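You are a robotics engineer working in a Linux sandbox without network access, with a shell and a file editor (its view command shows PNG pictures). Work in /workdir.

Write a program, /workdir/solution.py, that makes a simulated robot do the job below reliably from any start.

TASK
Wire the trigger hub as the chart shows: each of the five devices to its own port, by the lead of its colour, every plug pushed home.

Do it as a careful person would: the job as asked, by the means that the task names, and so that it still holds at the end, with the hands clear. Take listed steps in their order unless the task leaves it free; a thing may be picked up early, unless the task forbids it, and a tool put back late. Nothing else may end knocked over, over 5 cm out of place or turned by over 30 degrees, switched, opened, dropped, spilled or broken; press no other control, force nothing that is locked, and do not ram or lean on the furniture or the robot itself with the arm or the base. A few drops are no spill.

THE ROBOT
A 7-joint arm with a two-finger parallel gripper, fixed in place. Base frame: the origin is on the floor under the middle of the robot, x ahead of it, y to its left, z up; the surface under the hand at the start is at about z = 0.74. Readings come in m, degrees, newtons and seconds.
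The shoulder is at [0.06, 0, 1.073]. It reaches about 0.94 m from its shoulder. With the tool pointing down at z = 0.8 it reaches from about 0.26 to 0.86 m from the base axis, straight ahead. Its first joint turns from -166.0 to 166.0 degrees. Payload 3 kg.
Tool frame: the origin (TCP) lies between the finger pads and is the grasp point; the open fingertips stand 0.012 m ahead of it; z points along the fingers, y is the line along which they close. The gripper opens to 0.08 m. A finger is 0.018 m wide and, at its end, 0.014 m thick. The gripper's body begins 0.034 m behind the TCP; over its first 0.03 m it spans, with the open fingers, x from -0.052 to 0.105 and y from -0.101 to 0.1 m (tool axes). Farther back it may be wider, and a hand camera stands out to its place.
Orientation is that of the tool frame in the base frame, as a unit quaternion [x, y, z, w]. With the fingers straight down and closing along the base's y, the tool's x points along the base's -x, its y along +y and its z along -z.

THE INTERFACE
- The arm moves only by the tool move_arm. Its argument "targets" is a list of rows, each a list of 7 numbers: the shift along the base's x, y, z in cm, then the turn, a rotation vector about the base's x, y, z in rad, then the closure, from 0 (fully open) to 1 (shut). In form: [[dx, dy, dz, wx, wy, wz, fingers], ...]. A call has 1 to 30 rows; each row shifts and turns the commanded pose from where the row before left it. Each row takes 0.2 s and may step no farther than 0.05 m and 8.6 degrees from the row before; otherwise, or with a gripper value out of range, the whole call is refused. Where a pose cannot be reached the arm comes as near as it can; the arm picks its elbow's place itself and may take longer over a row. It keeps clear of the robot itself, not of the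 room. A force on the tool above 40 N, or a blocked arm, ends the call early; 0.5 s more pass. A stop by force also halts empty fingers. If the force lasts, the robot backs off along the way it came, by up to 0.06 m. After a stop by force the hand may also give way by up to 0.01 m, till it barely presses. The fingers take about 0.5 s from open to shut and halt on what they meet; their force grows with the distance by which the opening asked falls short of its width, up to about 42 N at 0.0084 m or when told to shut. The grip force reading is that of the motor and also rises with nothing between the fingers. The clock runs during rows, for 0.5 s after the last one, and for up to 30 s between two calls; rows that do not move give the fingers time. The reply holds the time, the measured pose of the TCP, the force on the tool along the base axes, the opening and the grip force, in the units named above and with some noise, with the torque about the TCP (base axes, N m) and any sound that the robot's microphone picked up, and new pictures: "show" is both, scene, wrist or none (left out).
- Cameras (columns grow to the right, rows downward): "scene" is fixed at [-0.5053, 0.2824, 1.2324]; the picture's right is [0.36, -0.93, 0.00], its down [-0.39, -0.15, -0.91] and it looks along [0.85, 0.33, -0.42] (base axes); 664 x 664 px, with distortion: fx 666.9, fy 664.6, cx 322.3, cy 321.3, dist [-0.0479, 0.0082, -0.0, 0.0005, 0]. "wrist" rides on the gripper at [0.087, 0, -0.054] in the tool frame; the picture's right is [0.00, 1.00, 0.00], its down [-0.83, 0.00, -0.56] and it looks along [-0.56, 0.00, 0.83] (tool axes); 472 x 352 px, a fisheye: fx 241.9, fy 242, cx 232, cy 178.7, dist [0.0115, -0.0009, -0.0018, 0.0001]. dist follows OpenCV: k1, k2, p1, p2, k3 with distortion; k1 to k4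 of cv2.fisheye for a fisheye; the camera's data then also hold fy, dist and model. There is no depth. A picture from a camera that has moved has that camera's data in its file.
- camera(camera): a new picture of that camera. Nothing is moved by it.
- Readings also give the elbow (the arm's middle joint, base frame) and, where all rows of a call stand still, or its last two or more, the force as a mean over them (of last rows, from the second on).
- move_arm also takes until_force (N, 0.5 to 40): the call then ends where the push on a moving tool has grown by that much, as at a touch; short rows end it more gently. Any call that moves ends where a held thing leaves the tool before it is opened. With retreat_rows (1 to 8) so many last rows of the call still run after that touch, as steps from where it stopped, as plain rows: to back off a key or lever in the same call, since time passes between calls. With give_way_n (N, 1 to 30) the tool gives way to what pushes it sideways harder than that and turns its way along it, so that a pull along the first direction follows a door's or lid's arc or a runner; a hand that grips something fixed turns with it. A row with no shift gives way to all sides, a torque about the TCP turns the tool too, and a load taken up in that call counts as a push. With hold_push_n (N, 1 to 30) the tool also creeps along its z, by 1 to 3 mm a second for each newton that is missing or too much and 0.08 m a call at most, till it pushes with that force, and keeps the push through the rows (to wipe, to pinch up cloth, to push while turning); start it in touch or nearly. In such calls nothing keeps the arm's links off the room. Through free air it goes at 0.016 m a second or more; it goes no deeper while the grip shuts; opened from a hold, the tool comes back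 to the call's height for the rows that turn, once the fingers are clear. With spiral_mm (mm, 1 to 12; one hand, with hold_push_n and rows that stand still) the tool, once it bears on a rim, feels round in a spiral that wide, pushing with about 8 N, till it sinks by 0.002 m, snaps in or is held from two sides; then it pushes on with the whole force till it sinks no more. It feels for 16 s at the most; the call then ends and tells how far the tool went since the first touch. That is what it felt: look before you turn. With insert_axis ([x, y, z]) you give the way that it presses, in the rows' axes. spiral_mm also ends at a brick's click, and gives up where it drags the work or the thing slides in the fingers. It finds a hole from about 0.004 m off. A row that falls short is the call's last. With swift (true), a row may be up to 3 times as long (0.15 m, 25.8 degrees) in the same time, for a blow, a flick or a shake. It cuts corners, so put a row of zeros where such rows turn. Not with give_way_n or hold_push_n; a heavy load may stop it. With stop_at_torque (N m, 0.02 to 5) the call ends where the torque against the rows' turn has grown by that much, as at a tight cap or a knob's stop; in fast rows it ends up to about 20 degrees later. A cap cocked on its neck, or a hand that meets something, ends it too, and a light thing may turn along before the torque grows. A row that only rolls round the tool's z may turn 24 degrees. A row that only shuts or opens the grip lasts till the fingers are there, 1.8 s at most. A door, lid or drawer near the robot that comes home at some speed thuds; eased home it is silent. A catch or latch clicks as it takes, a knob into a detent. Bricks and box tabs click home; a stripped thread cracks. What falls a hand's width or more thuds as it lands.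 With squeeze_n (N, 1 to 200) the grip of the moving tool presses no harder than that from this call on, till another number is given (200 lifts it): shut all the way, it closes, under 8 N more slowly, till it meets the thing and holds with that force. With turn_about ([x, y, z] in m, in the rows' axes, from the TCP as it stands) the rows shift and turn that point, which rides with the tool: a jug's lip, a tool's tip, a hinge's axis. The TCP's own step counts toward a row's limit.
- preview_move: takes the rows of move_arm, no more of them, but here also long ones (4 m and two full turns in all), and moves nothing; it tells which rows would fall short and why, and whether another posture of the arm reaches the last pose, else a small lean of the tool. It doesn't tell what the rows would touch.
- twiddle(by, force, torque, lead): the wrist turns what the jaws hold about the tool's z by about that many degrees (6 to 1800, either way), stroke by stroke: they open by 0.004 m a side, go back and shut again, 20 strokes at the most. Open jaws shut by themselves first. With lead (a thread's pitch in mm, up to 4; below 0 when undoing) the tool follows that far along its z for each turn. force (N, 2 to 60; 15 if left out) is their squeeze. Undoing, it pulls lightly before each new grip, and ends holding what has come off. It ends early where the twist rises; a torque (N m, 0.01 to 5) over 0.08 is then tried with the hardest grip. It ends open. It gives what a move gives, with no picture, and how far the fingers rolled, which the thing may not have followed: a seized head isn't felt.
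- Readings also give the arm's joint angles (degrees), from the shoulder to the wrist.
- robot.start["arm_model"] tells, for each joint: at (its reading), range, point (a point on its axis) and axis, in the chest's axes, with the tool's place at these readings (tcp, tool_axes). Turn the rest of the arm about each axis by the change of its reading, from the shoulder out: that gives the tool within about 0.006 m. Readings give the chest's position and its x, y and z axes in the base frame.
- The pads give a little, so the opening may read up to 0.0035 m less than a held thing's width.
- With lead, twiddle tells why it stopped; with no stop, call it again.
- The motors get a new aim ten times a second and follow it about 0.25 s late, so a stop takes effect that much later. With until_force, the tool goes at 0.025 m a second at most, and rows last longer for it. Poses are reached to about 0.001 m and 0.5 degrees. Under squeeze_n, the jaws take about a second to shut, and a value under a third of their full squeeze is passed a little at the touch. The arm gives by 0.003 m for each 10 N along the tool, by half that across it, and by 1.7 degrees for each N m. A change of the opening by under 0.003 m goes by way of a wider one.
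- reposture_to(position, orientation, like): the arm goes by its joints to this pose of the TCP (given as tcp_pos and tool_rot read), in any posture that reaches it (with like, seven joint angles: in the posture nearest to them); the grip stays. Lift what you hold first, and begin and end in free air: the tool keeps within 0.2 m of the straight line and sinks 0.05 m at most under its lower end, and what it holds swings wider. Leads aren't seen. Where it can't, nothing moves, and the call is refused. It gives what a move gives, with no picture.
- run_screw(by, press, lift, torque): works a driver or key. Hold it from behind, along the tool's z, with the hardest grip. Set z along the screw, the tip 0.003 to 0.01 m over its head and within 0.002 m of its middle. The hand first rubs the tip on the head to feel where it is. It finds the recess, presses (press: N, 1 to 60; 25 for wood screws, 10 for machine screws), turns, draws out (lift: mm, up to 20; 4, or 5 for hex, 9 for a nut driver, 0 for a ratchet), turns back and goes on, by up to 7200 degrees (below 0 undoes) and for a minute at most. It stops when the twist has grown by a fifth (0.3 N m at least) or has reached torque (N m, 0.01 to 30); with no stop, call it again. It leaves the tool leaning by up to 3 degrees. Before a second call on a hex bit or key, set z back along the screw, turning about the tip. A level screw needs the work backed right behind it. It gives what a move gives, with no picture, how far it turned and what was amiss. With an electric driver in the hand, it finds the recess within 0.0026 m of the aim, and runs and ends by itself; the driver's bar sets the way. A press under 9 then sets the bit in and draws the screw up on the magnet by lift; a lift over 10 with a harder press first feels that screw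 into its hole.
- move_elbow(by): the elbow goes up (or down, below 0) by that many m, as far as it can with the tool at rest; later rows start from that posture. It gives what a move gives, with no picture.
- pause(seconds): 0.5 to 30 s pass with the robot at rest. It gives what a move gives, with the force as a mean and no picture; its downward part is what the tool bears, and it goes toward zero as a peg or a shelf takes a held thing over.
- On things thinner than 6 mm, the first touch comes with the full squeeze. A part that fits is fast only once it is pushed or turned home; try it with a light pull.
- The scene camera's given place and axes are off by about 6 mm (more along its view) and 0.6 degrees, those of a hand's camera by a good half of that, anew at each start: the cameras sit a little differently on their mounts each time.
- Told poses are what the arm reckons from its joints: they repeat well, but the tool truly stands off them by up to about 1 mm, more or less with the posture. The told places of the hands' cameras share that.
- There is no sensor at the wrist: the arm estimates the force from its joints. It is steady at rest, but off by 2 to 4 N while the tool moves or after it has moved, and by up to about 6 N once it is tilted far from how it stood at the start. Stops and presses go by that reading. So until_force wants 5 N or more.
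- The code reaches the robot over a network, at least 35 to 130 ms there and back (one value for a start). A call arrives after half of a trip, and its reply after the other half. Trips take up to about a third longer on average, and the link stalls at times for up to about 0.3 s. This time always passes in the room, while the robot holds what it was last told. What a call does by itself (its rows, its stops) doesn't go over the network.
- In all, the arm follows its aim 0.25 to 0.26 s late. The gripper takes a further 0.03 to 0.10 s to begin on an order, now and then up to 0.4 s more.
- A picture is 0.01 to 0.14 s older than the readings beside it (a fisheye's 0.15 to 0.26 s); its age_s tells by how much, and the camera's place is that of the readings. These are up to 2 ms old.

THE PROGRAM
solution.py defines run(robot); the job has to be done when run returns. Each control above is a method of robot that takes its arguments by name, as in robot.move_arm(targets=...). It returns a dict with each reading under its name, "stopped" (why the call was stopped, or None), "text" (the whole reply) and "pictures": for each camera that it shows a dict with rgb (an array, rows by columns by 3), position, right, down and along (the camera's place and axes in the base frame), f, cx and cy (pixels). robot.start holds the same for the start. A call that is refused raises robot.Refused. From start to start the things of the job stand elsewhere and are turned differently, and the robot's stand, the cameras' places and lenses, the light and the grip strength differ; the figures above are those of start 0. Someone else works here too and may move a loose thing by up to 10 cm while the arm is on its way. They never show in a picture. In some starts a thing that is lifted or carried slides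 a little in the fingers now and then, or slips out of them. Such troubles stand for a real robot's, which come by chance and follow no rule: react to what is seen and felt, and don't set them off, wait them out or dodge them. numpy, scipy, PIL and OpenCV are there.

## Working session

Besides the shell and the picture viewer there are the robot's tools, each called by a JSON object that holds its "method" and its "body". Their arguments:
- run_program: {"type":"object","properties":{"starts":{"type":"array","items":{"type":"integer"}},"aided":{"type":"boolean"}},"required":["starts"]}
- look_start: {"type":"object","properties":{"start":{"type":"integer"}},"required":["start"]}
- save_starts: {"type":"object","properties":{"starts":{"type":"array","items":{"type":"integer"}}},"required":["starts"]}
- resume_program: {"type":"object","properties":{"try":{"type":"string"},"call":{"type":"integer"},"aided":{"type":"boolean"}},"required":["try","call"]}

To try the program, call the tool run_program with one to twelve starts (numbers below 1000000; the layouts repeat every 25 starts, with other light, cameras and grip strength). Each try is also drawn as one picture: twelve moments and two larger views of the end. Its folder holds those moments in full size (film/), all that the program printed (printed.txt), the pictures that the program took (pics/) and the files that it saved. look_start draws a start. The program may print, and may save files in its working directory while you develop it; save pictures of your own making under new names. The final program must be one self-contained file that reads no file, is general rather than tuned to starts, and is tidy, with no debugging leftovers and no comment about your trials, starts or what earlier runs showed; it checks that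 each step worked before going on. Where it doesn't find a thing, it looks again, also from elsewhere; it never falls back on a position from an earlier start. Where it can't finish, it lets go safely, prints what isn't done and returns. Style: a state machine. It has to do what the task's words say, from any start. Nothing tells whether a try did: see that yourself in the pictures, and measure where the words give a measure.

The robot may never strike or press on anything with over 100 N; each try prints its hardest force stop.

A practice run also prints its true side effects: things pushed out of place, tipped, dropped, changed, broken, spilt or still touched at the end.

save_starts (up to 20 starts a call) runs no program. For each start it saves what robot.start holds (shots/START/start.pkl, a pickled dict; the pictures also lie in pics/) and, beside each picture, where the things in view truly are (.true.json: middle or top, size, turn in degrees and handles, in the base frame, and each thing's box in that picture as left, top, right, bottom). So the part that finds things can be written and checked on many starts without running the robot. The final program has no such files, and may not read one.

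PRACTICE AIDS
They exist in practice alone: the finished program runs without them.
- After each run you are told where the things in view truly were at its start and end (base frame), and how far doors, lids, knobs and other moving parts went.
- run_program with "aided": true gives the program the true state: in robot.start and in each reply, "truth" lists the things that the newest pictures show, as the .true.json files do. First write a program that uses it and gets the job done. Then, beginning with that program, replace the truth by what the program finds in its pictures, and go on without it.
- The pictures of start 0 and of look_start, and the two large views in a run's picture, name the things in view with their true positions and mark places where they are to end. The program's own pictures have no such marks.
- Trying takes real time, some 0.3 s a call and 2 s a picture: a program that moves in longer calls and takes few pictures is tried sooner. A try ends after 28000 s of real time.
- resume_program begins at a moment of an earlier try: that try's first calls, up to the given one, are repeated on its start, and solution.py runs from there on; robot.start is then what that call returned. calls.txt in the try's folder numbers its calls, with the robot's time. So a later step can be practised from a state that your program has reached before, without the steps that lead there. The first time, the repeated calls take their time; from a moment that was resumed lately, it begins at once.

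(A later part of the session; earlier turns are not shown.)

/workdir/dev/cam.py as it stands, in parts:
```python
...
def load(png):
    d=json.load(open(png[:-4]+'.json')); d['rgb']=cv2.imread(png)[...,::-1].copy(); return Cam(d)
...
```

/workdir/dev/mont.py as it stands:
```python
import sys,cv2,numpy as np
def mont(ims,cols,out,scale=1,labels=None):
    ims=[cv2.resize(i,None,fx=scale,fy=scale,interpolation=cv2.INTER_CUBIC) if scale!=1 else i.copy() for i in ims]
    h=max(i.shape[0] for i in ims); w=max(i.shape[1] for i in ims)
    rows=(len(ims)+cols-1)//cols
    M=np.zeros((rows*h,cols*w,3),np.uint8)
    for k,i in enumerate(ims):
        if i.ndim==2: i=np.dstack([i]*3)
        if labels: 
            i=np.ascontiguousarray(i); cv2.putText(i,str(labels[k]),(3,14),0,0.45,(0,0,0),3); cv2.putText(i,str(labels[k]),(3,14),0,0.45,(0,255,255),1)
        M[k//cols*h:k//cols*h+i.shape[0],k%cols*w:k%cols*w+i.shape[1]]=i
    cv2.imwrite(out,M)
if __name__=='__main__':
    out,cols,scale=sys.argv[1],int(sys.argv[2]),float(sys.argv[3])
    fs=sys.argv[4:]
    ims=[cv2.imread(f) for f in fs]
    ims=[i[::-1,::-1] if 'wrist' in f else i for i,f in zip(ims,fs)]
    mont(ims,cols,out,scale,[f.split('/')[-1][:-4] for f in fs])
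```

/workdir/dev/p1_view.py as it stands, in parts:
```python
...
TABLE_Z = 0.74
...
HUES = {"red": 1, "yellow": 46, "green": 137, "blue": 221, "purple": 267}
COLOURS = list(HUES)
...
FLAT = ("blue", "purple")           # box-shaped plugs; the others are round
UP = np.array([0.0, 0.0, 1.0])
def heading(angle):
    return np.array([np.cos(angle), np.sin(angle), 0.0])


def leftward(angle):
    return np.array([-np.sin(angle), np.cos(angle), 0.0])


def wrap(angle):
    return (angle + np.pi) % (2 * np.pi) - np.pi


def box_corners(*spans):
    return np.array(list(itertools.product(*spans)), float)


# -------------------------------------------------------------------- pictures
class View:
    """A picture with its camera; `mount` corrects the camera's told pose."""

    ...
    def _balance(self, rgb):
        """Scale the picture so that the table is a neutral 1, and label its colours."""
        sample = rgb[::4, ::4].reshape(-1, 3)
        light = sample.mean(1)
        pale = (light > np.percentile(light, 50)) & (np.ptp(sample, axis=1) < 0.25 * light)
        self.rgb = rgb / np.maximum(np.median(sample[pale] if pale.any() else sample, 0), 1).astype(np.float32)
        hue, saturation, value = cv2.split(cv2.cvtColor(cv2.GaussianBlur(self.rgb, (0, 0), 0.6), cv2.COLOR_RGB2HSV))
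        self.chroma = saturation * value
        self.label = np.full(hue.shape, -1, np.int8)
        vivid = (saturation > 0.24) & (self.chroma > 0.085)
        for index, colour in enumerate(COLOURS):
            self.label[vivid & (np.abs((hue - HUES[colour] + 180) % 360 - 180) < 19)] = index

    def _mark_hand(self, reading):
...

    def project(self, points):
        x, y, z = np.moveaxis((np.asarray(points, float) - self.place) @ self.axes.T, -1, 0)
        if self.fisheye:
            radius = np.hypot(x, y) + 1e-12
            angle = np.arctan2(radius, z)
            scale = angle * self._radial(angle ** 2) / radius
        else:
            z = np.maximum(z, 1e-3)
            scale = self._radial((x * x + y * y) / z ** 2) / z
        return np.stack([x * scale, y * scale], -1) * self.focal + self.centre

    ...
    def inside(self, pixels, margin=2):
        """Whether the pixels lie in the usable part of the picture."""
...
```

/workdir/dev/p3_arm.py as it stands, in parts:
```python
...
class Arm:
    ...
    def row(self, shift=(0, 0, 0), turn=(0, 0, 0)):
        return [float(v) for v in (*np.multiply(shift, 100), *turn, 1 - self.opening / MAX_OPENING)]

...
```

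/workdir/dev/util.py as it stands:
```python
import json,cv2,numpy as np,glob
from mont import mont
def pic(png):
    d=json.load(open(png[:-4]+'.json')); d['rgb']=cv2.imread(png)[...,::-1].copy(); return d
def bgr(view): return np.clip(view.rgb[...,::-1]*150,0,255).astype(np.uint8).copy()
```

View /workdir/tmp/m.png

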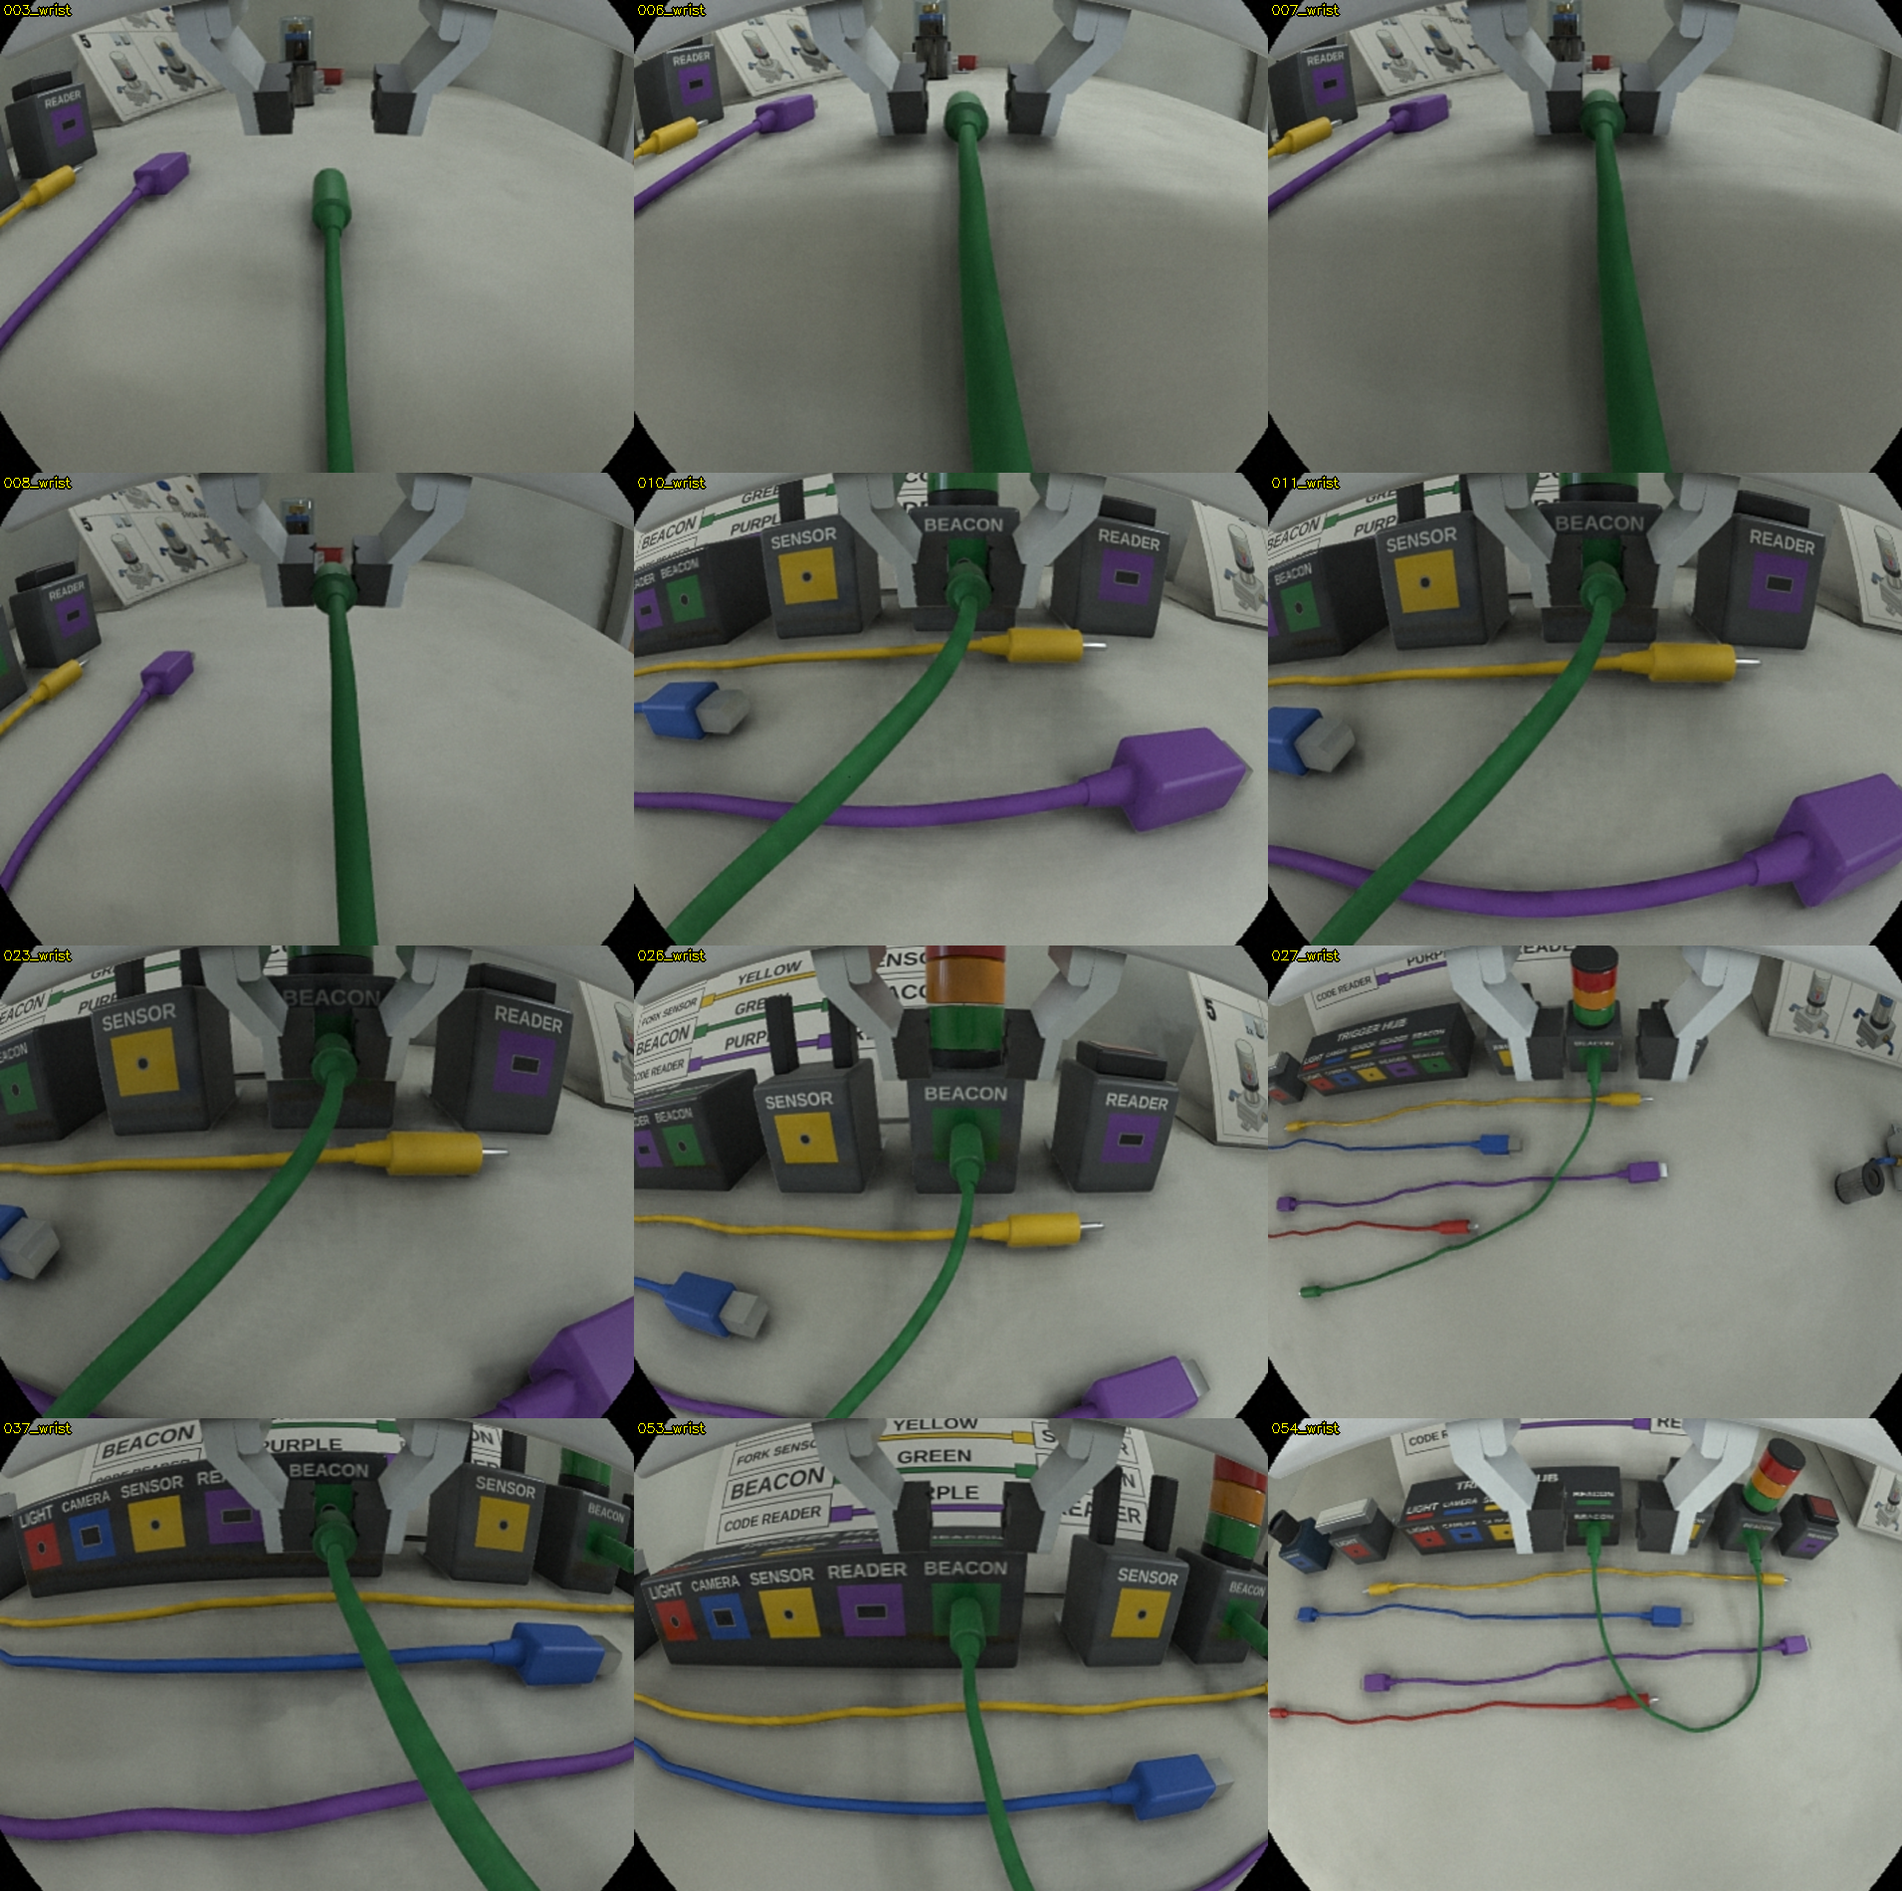

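```bash
cd /workdir/dev; cat > p2_leads.py <<'E'


# ----------------------------------------------------------------------- leads
BODY = 0.028                        # length of a plug's coloured body
PLUG_HEIGHT = 0.013
TIP = {"red": 0.009, "yellow": 0.013, "green": 0.009, "blue": 0.012, "purple": 0.008}
CORD = 0.004                        # a cord's thickness
LEAD_SPAN = 0.42                    # between the two plugs of a lead that lies straight
CELL = 0.001
MAP_S, MAP_D = (-0.50, 0.48), (0.006, 0.46)


def plug_width(colour):
    return 0.017 if colour in FLAT else 0.013


class Row:
    """The line of the ports: s runs to the left along it, d from it toward the robot."""

    def __init__(self, hub, yaw):
        self.origin, self.yaw = np.array([hub[0], hub[1], TABLE_Z]), yaw
        self.axes = np.array([leftward(yaw), -heading(yaw), UP])

    def at(self, s, d, height=0.0):
        return self.origin + np.stack(np.broadcast_arrays(s, d, height), -1) @ self.axes

    def s(self, points):
        return (points - self.origin) @ self.axes[0]

    def d(self, points):
        return (points - self.origin) @ self.axes[1]


class Plug:
    """A plug's pose: the middle of its body, the way its tip points, and how far the tip is raised."""

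    def __init__(self, colour, place, yaw, pitch=0.0):
        self.colour, self.place, self.yaw, self.pitch = colour, place, yaw, pitch
        self.match = 0.0

    @property
    def axes(self):
        return Rotation.from_euler("ZY", [self.yaw, -self.pitch]).as_matrix()

    @property
    def tip(self):
        return self.place + self.axes[:, 0] * (BODY / 2 + TIP[self.colour])

    def moved(self, change):
        """The plug shifted along its own axes, turned and pitched."""
        return Plug(self.colour, self.place + self.axes @ change[:3], self.yaw + change[3], self.pitch + change[4])

    def world(self, points):
        return self.place + points @ self.axes.T

    def outline(self, view):
        """Points of the body, in its own axes, that form its outline in the view, apart from the cord's root."""
        angle = np.linspace(0, 2 * np.pi, 24, endpoint=False)
        circle = np.column_stack([np.cos(angle), np.sin(angle)])
        section = np.sign(circle) * np.abs(circle) ** (0.15 if self.colour in FLAT else 1.0)
        section *= [plug_width(self.colour) / 2, PLUG_HEIGHT / 2]
        body = np.array([(x, *point) for x in (-BODY / 2, BODY / 2) for point in section])
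        pixels = view.project(self.world(body))
        hull = cv2.convexHull(pixels.astype(np.float32), returnPoints=False).ravel()
        hull = np.append(hull, hull[0])
        run = np.append(0, np.cumsum(np.linalg.norm(np.diff(pixels[hull], axis=0), axis=1)))
        points = np.column_stack([np.interp(np.linspace(0, run[-1], 60, endpoint=False), run, v) for v in body[hull].T])
        root = np.array([(x, *point) for x in (-BODY / 2, -BODY / 2 - 0.015) for point in 0.0045 * circle])
        root = cv2.convexHull(view.project(self.world(root)).astype(np.float32))
        pixels = view.project(self.world(points))
        free = np.array([cv2.pointPolygonTest(root, (float(x), float(y)), False) < 0 for x, y in pixels])
        return points[free & view.inside(pixels)]

    def fitted(self, views, slack):
        """The pose that fits the outlines in the views; `slack` is how far each part of `moved` may go."""
        edges = [view.edge_distance(self.colour) for view in views]

        def misfit(x, outlines, prior=1.0):
            plug = self.moved(x[:5] * slack)
            gaps = [ndimage.map_coordinates(edge, view.project(plug.world(points))[:, ::-1].T, order=1, mode="nearest")
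                    for view, edge, points in zip(views, edges, outlines)]
            return np.concatenate([gap - 0.3 * x[5] for gap in gaps] + [prior * x])

        x = np.zeros(6)
        for softness in (3.0, 1.2, 0.7):
            outlines = [self.moved(x[:5] * slack).outline(view) for view in views]
            if min(map(len, outlines)) < 25:
                return Plug(self.colour, self.place, self.yaw, self.pitch)
            x = least_squares(lambda v: misfit(v - 10, outlines), x + 10, loss="cauchy", f_scale=softness,
                              diff_step=0.001, max_nfev=15).x - 10
        plug = self.moved(x[:5] * slack)
        plug.match = np.mean(np.abs(misfit(x, outlines)[:-6]) < 1.3)
        return plug


LYING = np.array([0.005, 0.005, 1e-5, 0.2, 1e-4])      # slack of a plug that lies flat on the table


class Layout:
    """The table in front of the row as seen from above, each spot taken from the nearest view."""

    def __init__(self, row, views):
        self.row, self.views = row, views
        self.points = row.at(*np.meshgrid(np.arange(*MAP_S, CELL), np.arange(*MAP_D, CELL)), CORD)
        self.label = np.full(self.points.shape[:2], -1, np.int8)
        nearest = np.full(self.label.shape, np.inf)
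        for view in views:
            label = view.sample(np.where(view.hand, -2, view.label), self.points, -2)
            distance = np.linalg.norm(self.points - view.place, axis=-1)
            better = (label > -2) & (distance < nearest)
            self.label[better], nearest[better] = label[better], distance[better]
        self.thick = {colour: cv2.morphologyEx(self.mask(colour), cv2.MORPH_OPEN, disc(4)) for colour in COLOURS}

    def mask(self, colour):
        return (self.label == COLOURS.index(colour)).astype(np.uint8)

    def others(self, colour):
        return ((self.label >= 0) & (self.label != COLOURS.index(colour))).astype(np.uint8)

    def sample(self, layer, points):
        cells = np.array([self.row.d(points) - MAP_D[0], self.row.s(points) - MAP_S[0]]) / CELL
        return ndimage.map_coordinates(layer, cells.reshape(2, -1), float, order=1).reshape(cells.shape[1:])

    def plugs(self, colour):
        """The loose plugs of this colour, from the right to the left."""
        own, found = self.mask(colour), []
        count, blobs, stats, _ = cv2.connectedComponentsWithStats(self.thick[colour])
        yaws = np.linspace(-np.pi, np.pi, 72, endpoint=False)
        ways = np.array([heading(yaw) for yaw in yaws])[:, None]
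        for blob in range(1, count):
            if stats[blob, cv2.CC_STAT_AREA] < 100:
                continue
            place = self.points[blobs == blob].mean(0)
            place[2] = TABLE_Z + PLUG_HEIGHT / 2
            behind = self.sample(cv2.blur(own.astype(np.float32), (5, 5)),
                                 place - ways * np.arange(0.012, 0.04, 0.002)[:, None]).mean(1)
            view = min(self.views, key=lambda v: np.linalg.norm(v.place - place) + v.sample(v.hand, place, 1))
            plug = Plug(colour, place, yaws[behind.argmax()]).fitted([view], LYING)
            if plug.match > 0.4:
                found.append(plug)
        return sorted(sorted(found, key=lambda plug: -plug.match)[:2], key=lambda plug: self.row.s(plug.place))

    def cord(self, plug, length=0.2, step=0.008):
        """Points along the cord that leaves a plug."""
        worth = cv2.GaussianBlur(self.mask(plug.colour) + np.float32(0.3) * self.others(plug.colour), (0, 0), 1.5)
        paths = (plug.place - BODY / 2 * heading(plug.yaw))[None, None]
        yaws, scores = np.array([plug.yaw + np.pi]), np.zeros(1)
        turns = np.linspace(-0.3, 0.3, 7)
        for _ in range(int(length / step)):
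            yaws = (yaws[:, None] + turns).ravel()
            paths = np.repeat(paths, len(turns), 0)
            ends = paths[:, -1] + step * np.column_stack([np.cos(yaws), np.sin(yaws), 0 * yaws])
            scores = (scores[:, None] - 2 * turns ** 2).ravel() + self.sample(worth, ends)
            best = np.argsort(-scores)[:80]
            paths, yaws, scores = np.concatenate([paths, ends[:, None]], 1)[best], yaws[best], scores[best]
        return paths[0]

    def lies_under(self, colour, other):
        """Whether the other lead bridges a gap in this one."""
        own = cv2.morphologyEx(self.mask(colour), cv2.MORPH_CLOSE, disc(1))
        _, pieces, stats, _ = cv2.connectedComponentsWithStats(own)
        own = (stats[pieces, cv2.CC_STAT_AREA] > 60) & (pieces > 0)
        _, joined = cv2.connectedComponents(own | cv2.dilate(self.mask(other), disc(4)))
        return len(np.unique(joined[own])) < len(np.unique(pieces[own]))
E
python3 - <<'E'
s=open('/workdir/dev/p1_view.py').read()
s=s.replace('''    return np.array(list(itertools.product(*spans)), float)
''','''    return np.array(list(itertools.product(*spans)), float)


def disc(radius):
    return cv2.getStructuringElement(cv2.MORPH_ELLIPSE, (2 * radius + 1, 2 * radius + 1))
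''')
s=s.replace('''    def project(self, points):''','''    def edge_distance(self, colour):
        """Each pixel's distance from the edge of the colour, below 0 inside it."""
        mask = self.mask(colour).astype(np.uint8)
        inner, outer = (cv2.distanceTransform(m, cv2.DIST_L2, 5) for m in (mask, 1 - mask))
        return cv2.GaussianBlur(np.where(mask, 0.5 - inner, np.minimum(outer, 50) - 0.5), (0, 0), 0.7)

    def project(self, points):''')
open('/workdir/dev/p1_view.py','w').write(s)
E
cat > t4.py <<'E'
import sys,time,re
exec(open('p1_view.py').read()+open('p2_leads.py').read())
from util import *
PAL=np.array([[0,0,255],[0,200,255],[0,160,0],[255,80,0],[200,0,160],[230,230,230]],np.uint8)
def truth(st):
    T=[t for t in json.load(open(f'../shots/{st}/pics/000_scene.true.json'))['things'] if 'plug' in t['name']]
    o=[]
    for t in T:
        c=t['name'].split()[0]; y=np.radians(t['yaw']+90)
        o.append((c,np.array(t['centre'])+(0.0195-TIP[c]/2-0.014)*heading(y),y,t['tilt']))
    return o
ims=[]
for st in (0,1,7,8):
    txt=open(f'../runs/006_start{st}/printed.txt').read()
    l=[x for x in txt.split('\n') if x.startswith('cal')][-1]
    n=np.array([float(x) for x in re.findall(r'-?\d+\.\d*(?:e-?\d+)?',l)])
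    mount=np.r_[n[:3]/1000,np.radians(n[3:6])]; row=Row(n[6:9],np.radians(n[9]))
    fs=sorted(glob.glob(f'../runs/006_start{st}/pics/*_wrist.png'))
    views=[View(pic(f),mount) for f in fs[5:7]]
    t0=time.time(); L=Layout(row,views); t1=time.time()
    im=PAL[L.label].copy(); T=truth(st)
    px=lambda p:(int((row.s(p)-MAP_S[0])/CELL),int((row.d(p)-MAP_D[0])/CELL))
    for c in COLOURS:
        for p in L.plugs(c):
            t=min([t for t in T if t[0]==c],key=lambda t:np.linalg.norm(t[1]-p.place))
            print(st,c,np.round(p.axes.T@(p.place-t[1])*1000,1),round(np.degrees(wrap(p.yaw-t[2]))),t[3],round(p.match,2))
            cv2.line(im,px(p.place),px(p.tip),(0,0,0),1)
            for q in L.cord(p): cv2.circle(im,px(q),1,(0,0,0),-1)
    print([(a,'under',b) for a in COLOURS for b in COLOURS if a!=b and L.lies_under(a,b)],t1-t0,time.time()-t1)
    ims.append(im[:360,::-1])
mont(ims,2,'../tmp/m.png')
E
python3 t4.py
```

```text
0 red [-0.5 -1.7  0.5] -179 90 1.0
0 red [2.1 1.7 0.5] -180 90 1.0
0 yellow [-1.4 -1.9  0.5] 2 90 1.0
0 yellow [-0.4  2.5  0.5] 3 90 1.0
0 green [-2.6 -1.3  0.5] -1 90 1.0
0 green [-1.5  1.6  0.5] -1 90 0.98
0 blue [-2.2 -2.2  0.5] 1 90 1.0
0 blue [-0.9  1.2  0.5] 1 90 0.98
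0 purple [-1.6 -1.5  0.5] 0 90 1.0
0 purple [-0.9  1.2  0.5] 1 90 1.0
[] 0.14053106307983398 0.30442142486572266
1 red [-1.6 -0.7  0.5] 1 90 1.0
1 red [0.2 1.1 0.5] 1 90 1.0
1 yellow [-178.9   -5.3    0.5] -3 90 0.91
1 yellow [0.1 2.5 0.5] 1 90 1.0
1 green [-2.1  0.3  0.5] 0 90 1.0
1 green [0.  0.5 0.5] -1 90 1.0
1 blue [-0.7 -0.1  0.5] 1 90 1.0
1 blue [-0.5  1.4  0.5] 0 90 1.0
1 purple [-1.3  0.1  0.5] 0 90 1.0
1 purple [-0.2  1.3  0.5] -1 90 1.0
[] 0.10280323028564453 0.3035750389099121
7 red [ 0.2 -2.7  0.5] 1 90 1.0
7 red [-2.5  1.5  0.5] 0 90 1.0
7 yellow [-0.1 -2.6  0.5] 1 90 1.0
7 yellow [-3.4  3.2 -0.5] 2 89 1.0
7 green [-1.2 -2.   0.5] 0 90 1.0
7 green [-1.5  1.2  0.5] 1 90 1.0
7 blue [ 0.3 -3.   0.5] -1 90 1.0
7 blue [-3.3  2.   0.5] -2 90 1.0
7 purple [-0.5 -2.6 -0.5] 0 89 1.0
7 purple [-2.3  2.3  0.5] -1 90 1.0
[('yellow', 'under', 'purple'), ('blue', 'under', 'yellow')] 0.09502100944519043 0.30446553230285645
8 red [-1.2 -0.8  0.5] -1 90 1.0
8 red [0.1 1.3 0.5] 0 90 1.0
8 yellow [-2.4 -2.9  0.5] 0 90 1.0
8 yellow [-1.   3.1  0.5] 0 90 1.0
8 green [-3.1 -0.8  0.5] 0 90 1.0
8 green [0.1 0.9 0.5] -1 90 1.0
8 blue [-1.5 -1.4  0.5] 0 90 1.0
8 blue [-2.9  0.9  0.5] -1 90 1.0
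8 purple [-2.1 -2.2  0.5] -1 90 1.0
8 purple [-0.6  1.8  0.5] 0 90 0.98
[('yellow', 'under', 'blue'), ('yellow', 'under', 'purple'), ('blue', 'under', 'yellow')] 0.08965206146240234 0.28874683380126953
```

View /workdir/tmp/m.png

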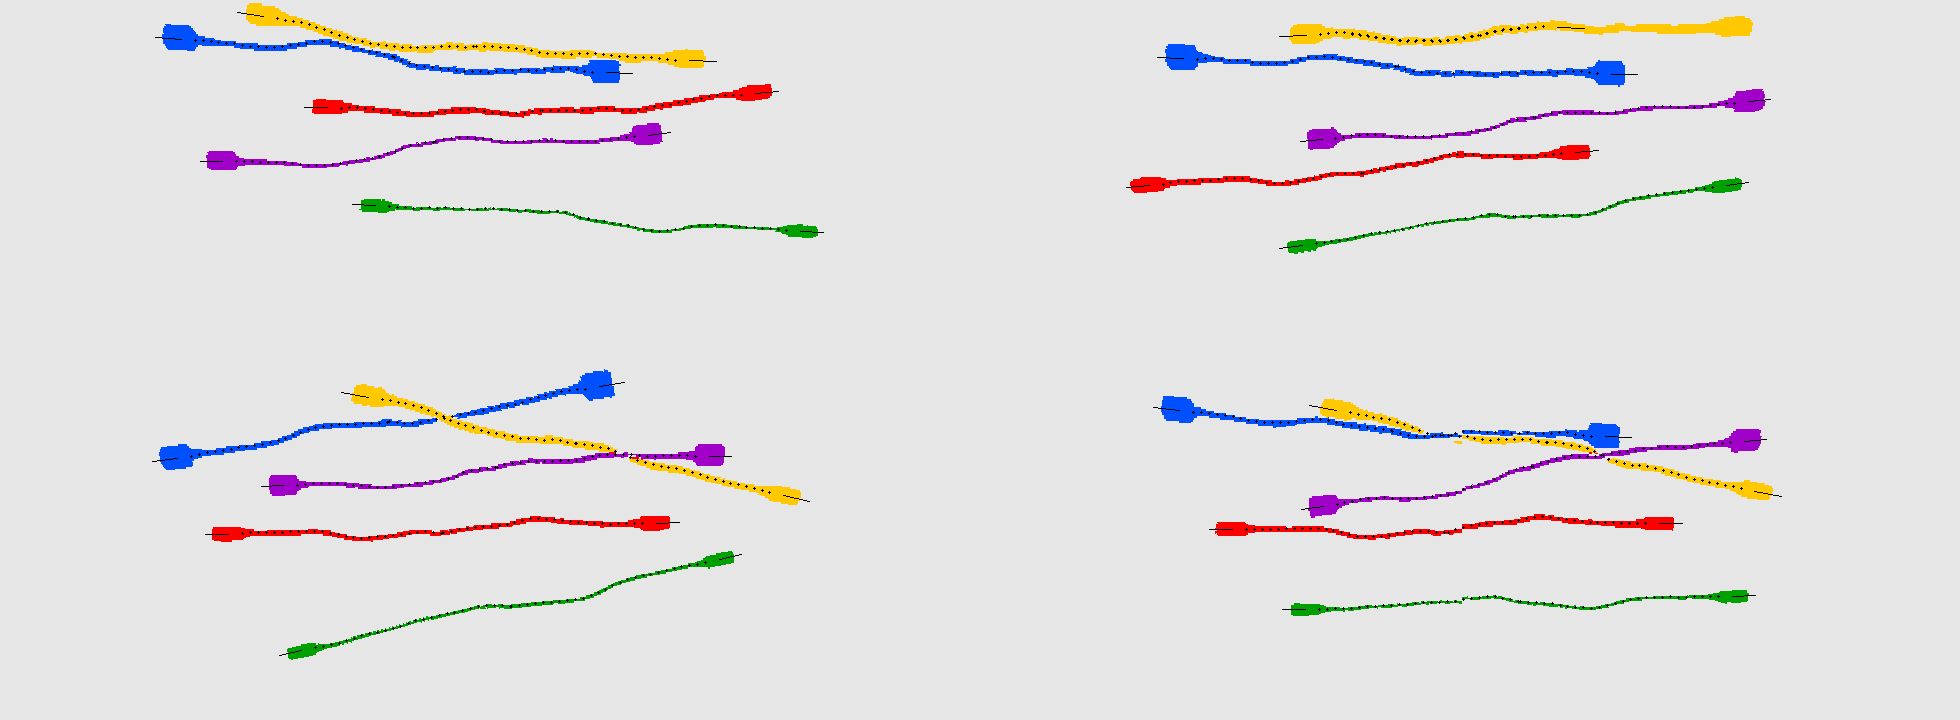

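```bash
cd /workdir/dev; python3 - <<'E'
s=open('p1_view.py').read()
s=s.replace('''        vivid = (saturation > 0.24) & (self.chroma > 0.085)
        for index, colour in enumerate(COLOURS):
            self.label[vivid & (np.abs((hue - HUES[colour] + 180) % 360 - 180) < 19)] = index
''','''        vivid = (saturation > 0.22) & (self.chroma > 0.085)
        for index, colour in enumerate(COLOURS):
            strength = saturation * (vivid & (np.abs((hue - HUES[colour] + 180) % 360 - 180) < 19))
            self.label[strength > 0.5 * cv2.dilate(strength, disc(2))] = index
''')
open('p1_view.py','w').write(s)
s=open('p2_leads.py').read()
a=s.index('    def plugs(self, colour):'); b=s.index('    def cord(self')
s=s[:a]+'''    def plugs(self, colour):
        """The loose plugs of this colour, from the right to the left."""
        own, found = self.mask(colour).astype(np.float32), []
        fill, smooth = cv2.GaussianBlur(own, (0, 0), 6), cv2.blur(own, (5, 5))
        yaws = np.linspace(-np.pi, np.pi, 72, endpoint=False)
        ways = np.array([heading(yaw) for yaw in yaws])[:, None]
        while fill.max() > 0.55 and len(found) < 2:
            cell = np.unravel_index(fill.argmax(), fill.shape)
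            cv2.circle(fill, (int(cell[1]), int(cell[0])), 22, 0, -1)
            place = self.points[cell] + (PLUG_HEIGHT / 2 - CORD) * UP
            behind = self.sample(smooth, place - ways * np.arange(0.012, 0.04, 0.002)[:, None]).mean(1)
            view = min(self.views, key=lambda v: np.linalg.norm(v.place - place) + v.sample(v.hand, place, 1))
            plug = Plug(colour, place, yaws[behind.argmax()]).fitted([view], LYING)
            if plug.match > 0.5:
                found.append(plug)
        return sorted(found, key=lambda plug: self.row.s(plug.place))

'''+s[b:]
a=s.index('    def lies_under')
s=s[:a]+'''    def lying_over(self, plug):
        """The colours of the leads that hide a stretch of this plug's half of its cord."""
        path = self.cord(plug)
        points = np.concatenate([np.linspace(a, b, 8, endpoint=False) for a, b in zip(path, path[1:])])
        across = np.cross(UP, np.gradient(points, axis=0))[:, None] / CELL * np.linspace(-0.003, 0.003, 7)[:, None]
        seen = {colour: self.sample(self.mask(colour), points[:, None] + across).max(1) > 0.5 for colour in COLOURS}
        return {colour for colour in COLOURS if np.sum(seen[colour] & ~seen[plug.colour]) >= 3}
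'''
open('p2_leads.py','w').write(s)
s=open('t4.py').read()
s=s.replace("round(p.match,2))","round(p.match,2),L.lying_over(p))").replace("[(a,'under',b) for a in COLOURS for b in COLOURS if a!=b and L.lies_under(a,b)],","")
open('t4.py','w').write(s)
E
python3 t4.py
```

```text
0 red [-0.7 -1.9  0.5] -179 90 1.0 set()
0 red [1.9 1.9 0.5] -178 90 1.0 set()
0 yellow [-1.4 -1.3  0.5] 2 90 1.0 set()
0 yellow [-0.5  2.7  0.5] 3 90 1.0 set()
0 green [-2.3 -1.3  0.5] -1 90 1.0 set()
0 green [-0.8  1.9  0.5] -1 90 1.0 set()
0 blue [-2.6 -2.   0.5] -1 90 1.0 set()
0 blue [-1.   1.9  0.5] 1 90 1.0 set()
0 purple [-1.6 -1.5  0.5] 0 90 1.0 set()
0 purple [-0.9  1.2  0.5] 0 90 1.0 set()
0.12931513786315918 0.2794914245605469
1 red [-1.4 -0.8  0.5] 1 90 1.0 set()
1 red [-0.3  1.3  0.5] 0 90 1.0 set()
1 yellow [-1.9 -1.7  0.5] 0 90 1.0 set()
1 yellow [-0.7  2.3  0.5] 1 90 1.0 set()
1 green [-2.   0.1  0.5] -1 90 1.0 set()
1 green [-0.1  0.6  0.5] -1 90 1.0 set()
1 blue [-0.6 -0.8  0.5] 1 90 1.0 set()
1 blue [-0.3  1.2  0.5] -1 90 1.0 set()
1 purple [-1.3  0.1  0.5] 1 90 1.0 set()
1 purple [-0.2  1.4  0.5] -2 90 1.0 set()
0.11098098754882812 0.30390048027038574
7 red [-0.2 -2.3  0.5] 0 90 1.0 set()
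7 red [-2.9  1.3  0.5] 0 90 1.0 set()
7 yellow [-0.1 -2.5  0.5] 0 90 1.0 {'purple'}
7 yellow [-3.2  3.  -0.5] 1 89 1.0 set()
7 green [-0.9 -2.2  0.5] 1 90 1.0 set()
7 green [-1.5  1.2  0.5] 1 90 1.0 set()
7 blue [ 0.8 -2.8  0.5] -1 90 1.0 {'yellow'}
7 blue [-3.6  2.1  0.5] -1 90 1.0 set()
7 purple [-0.6 -2.6 -0.5] 1 89 1.0 set()
7 purple [-2.3  2.3  0.5] -1 90 1.0 set()
0.10024833679199219 0.27697253227233887
8 red [-1.7 -0.7  0.5] 0 90 1.0 set()
8 red [-0.1  1.3  0.5] 0 90 1.0 set()
8 yellow [-2.6 -2.8  0.5] 0 90 1.0 {'purple'}
8 yellow [-0.6  3.1  0.5] 0 90 1.0 {'blue'}
8 green [-3.  -0.8  0.5] 0 90 1.0 set()
8 green [0.2 0.9 0.5] -1 90 1.0 set()
8 blue [-1.7 -1.2  0.5] -1 90 0.98 set()
8 blue [-2.9  0.6  0.5] -1 90 1.0 set()
8 purple [-2.  -2.2  0.5] -2 90 1.0 set()
8 purple [-0.6  1.8  0.5] 0 90 1.0 set()
0.09440732002258301 0.27178144454956055
```

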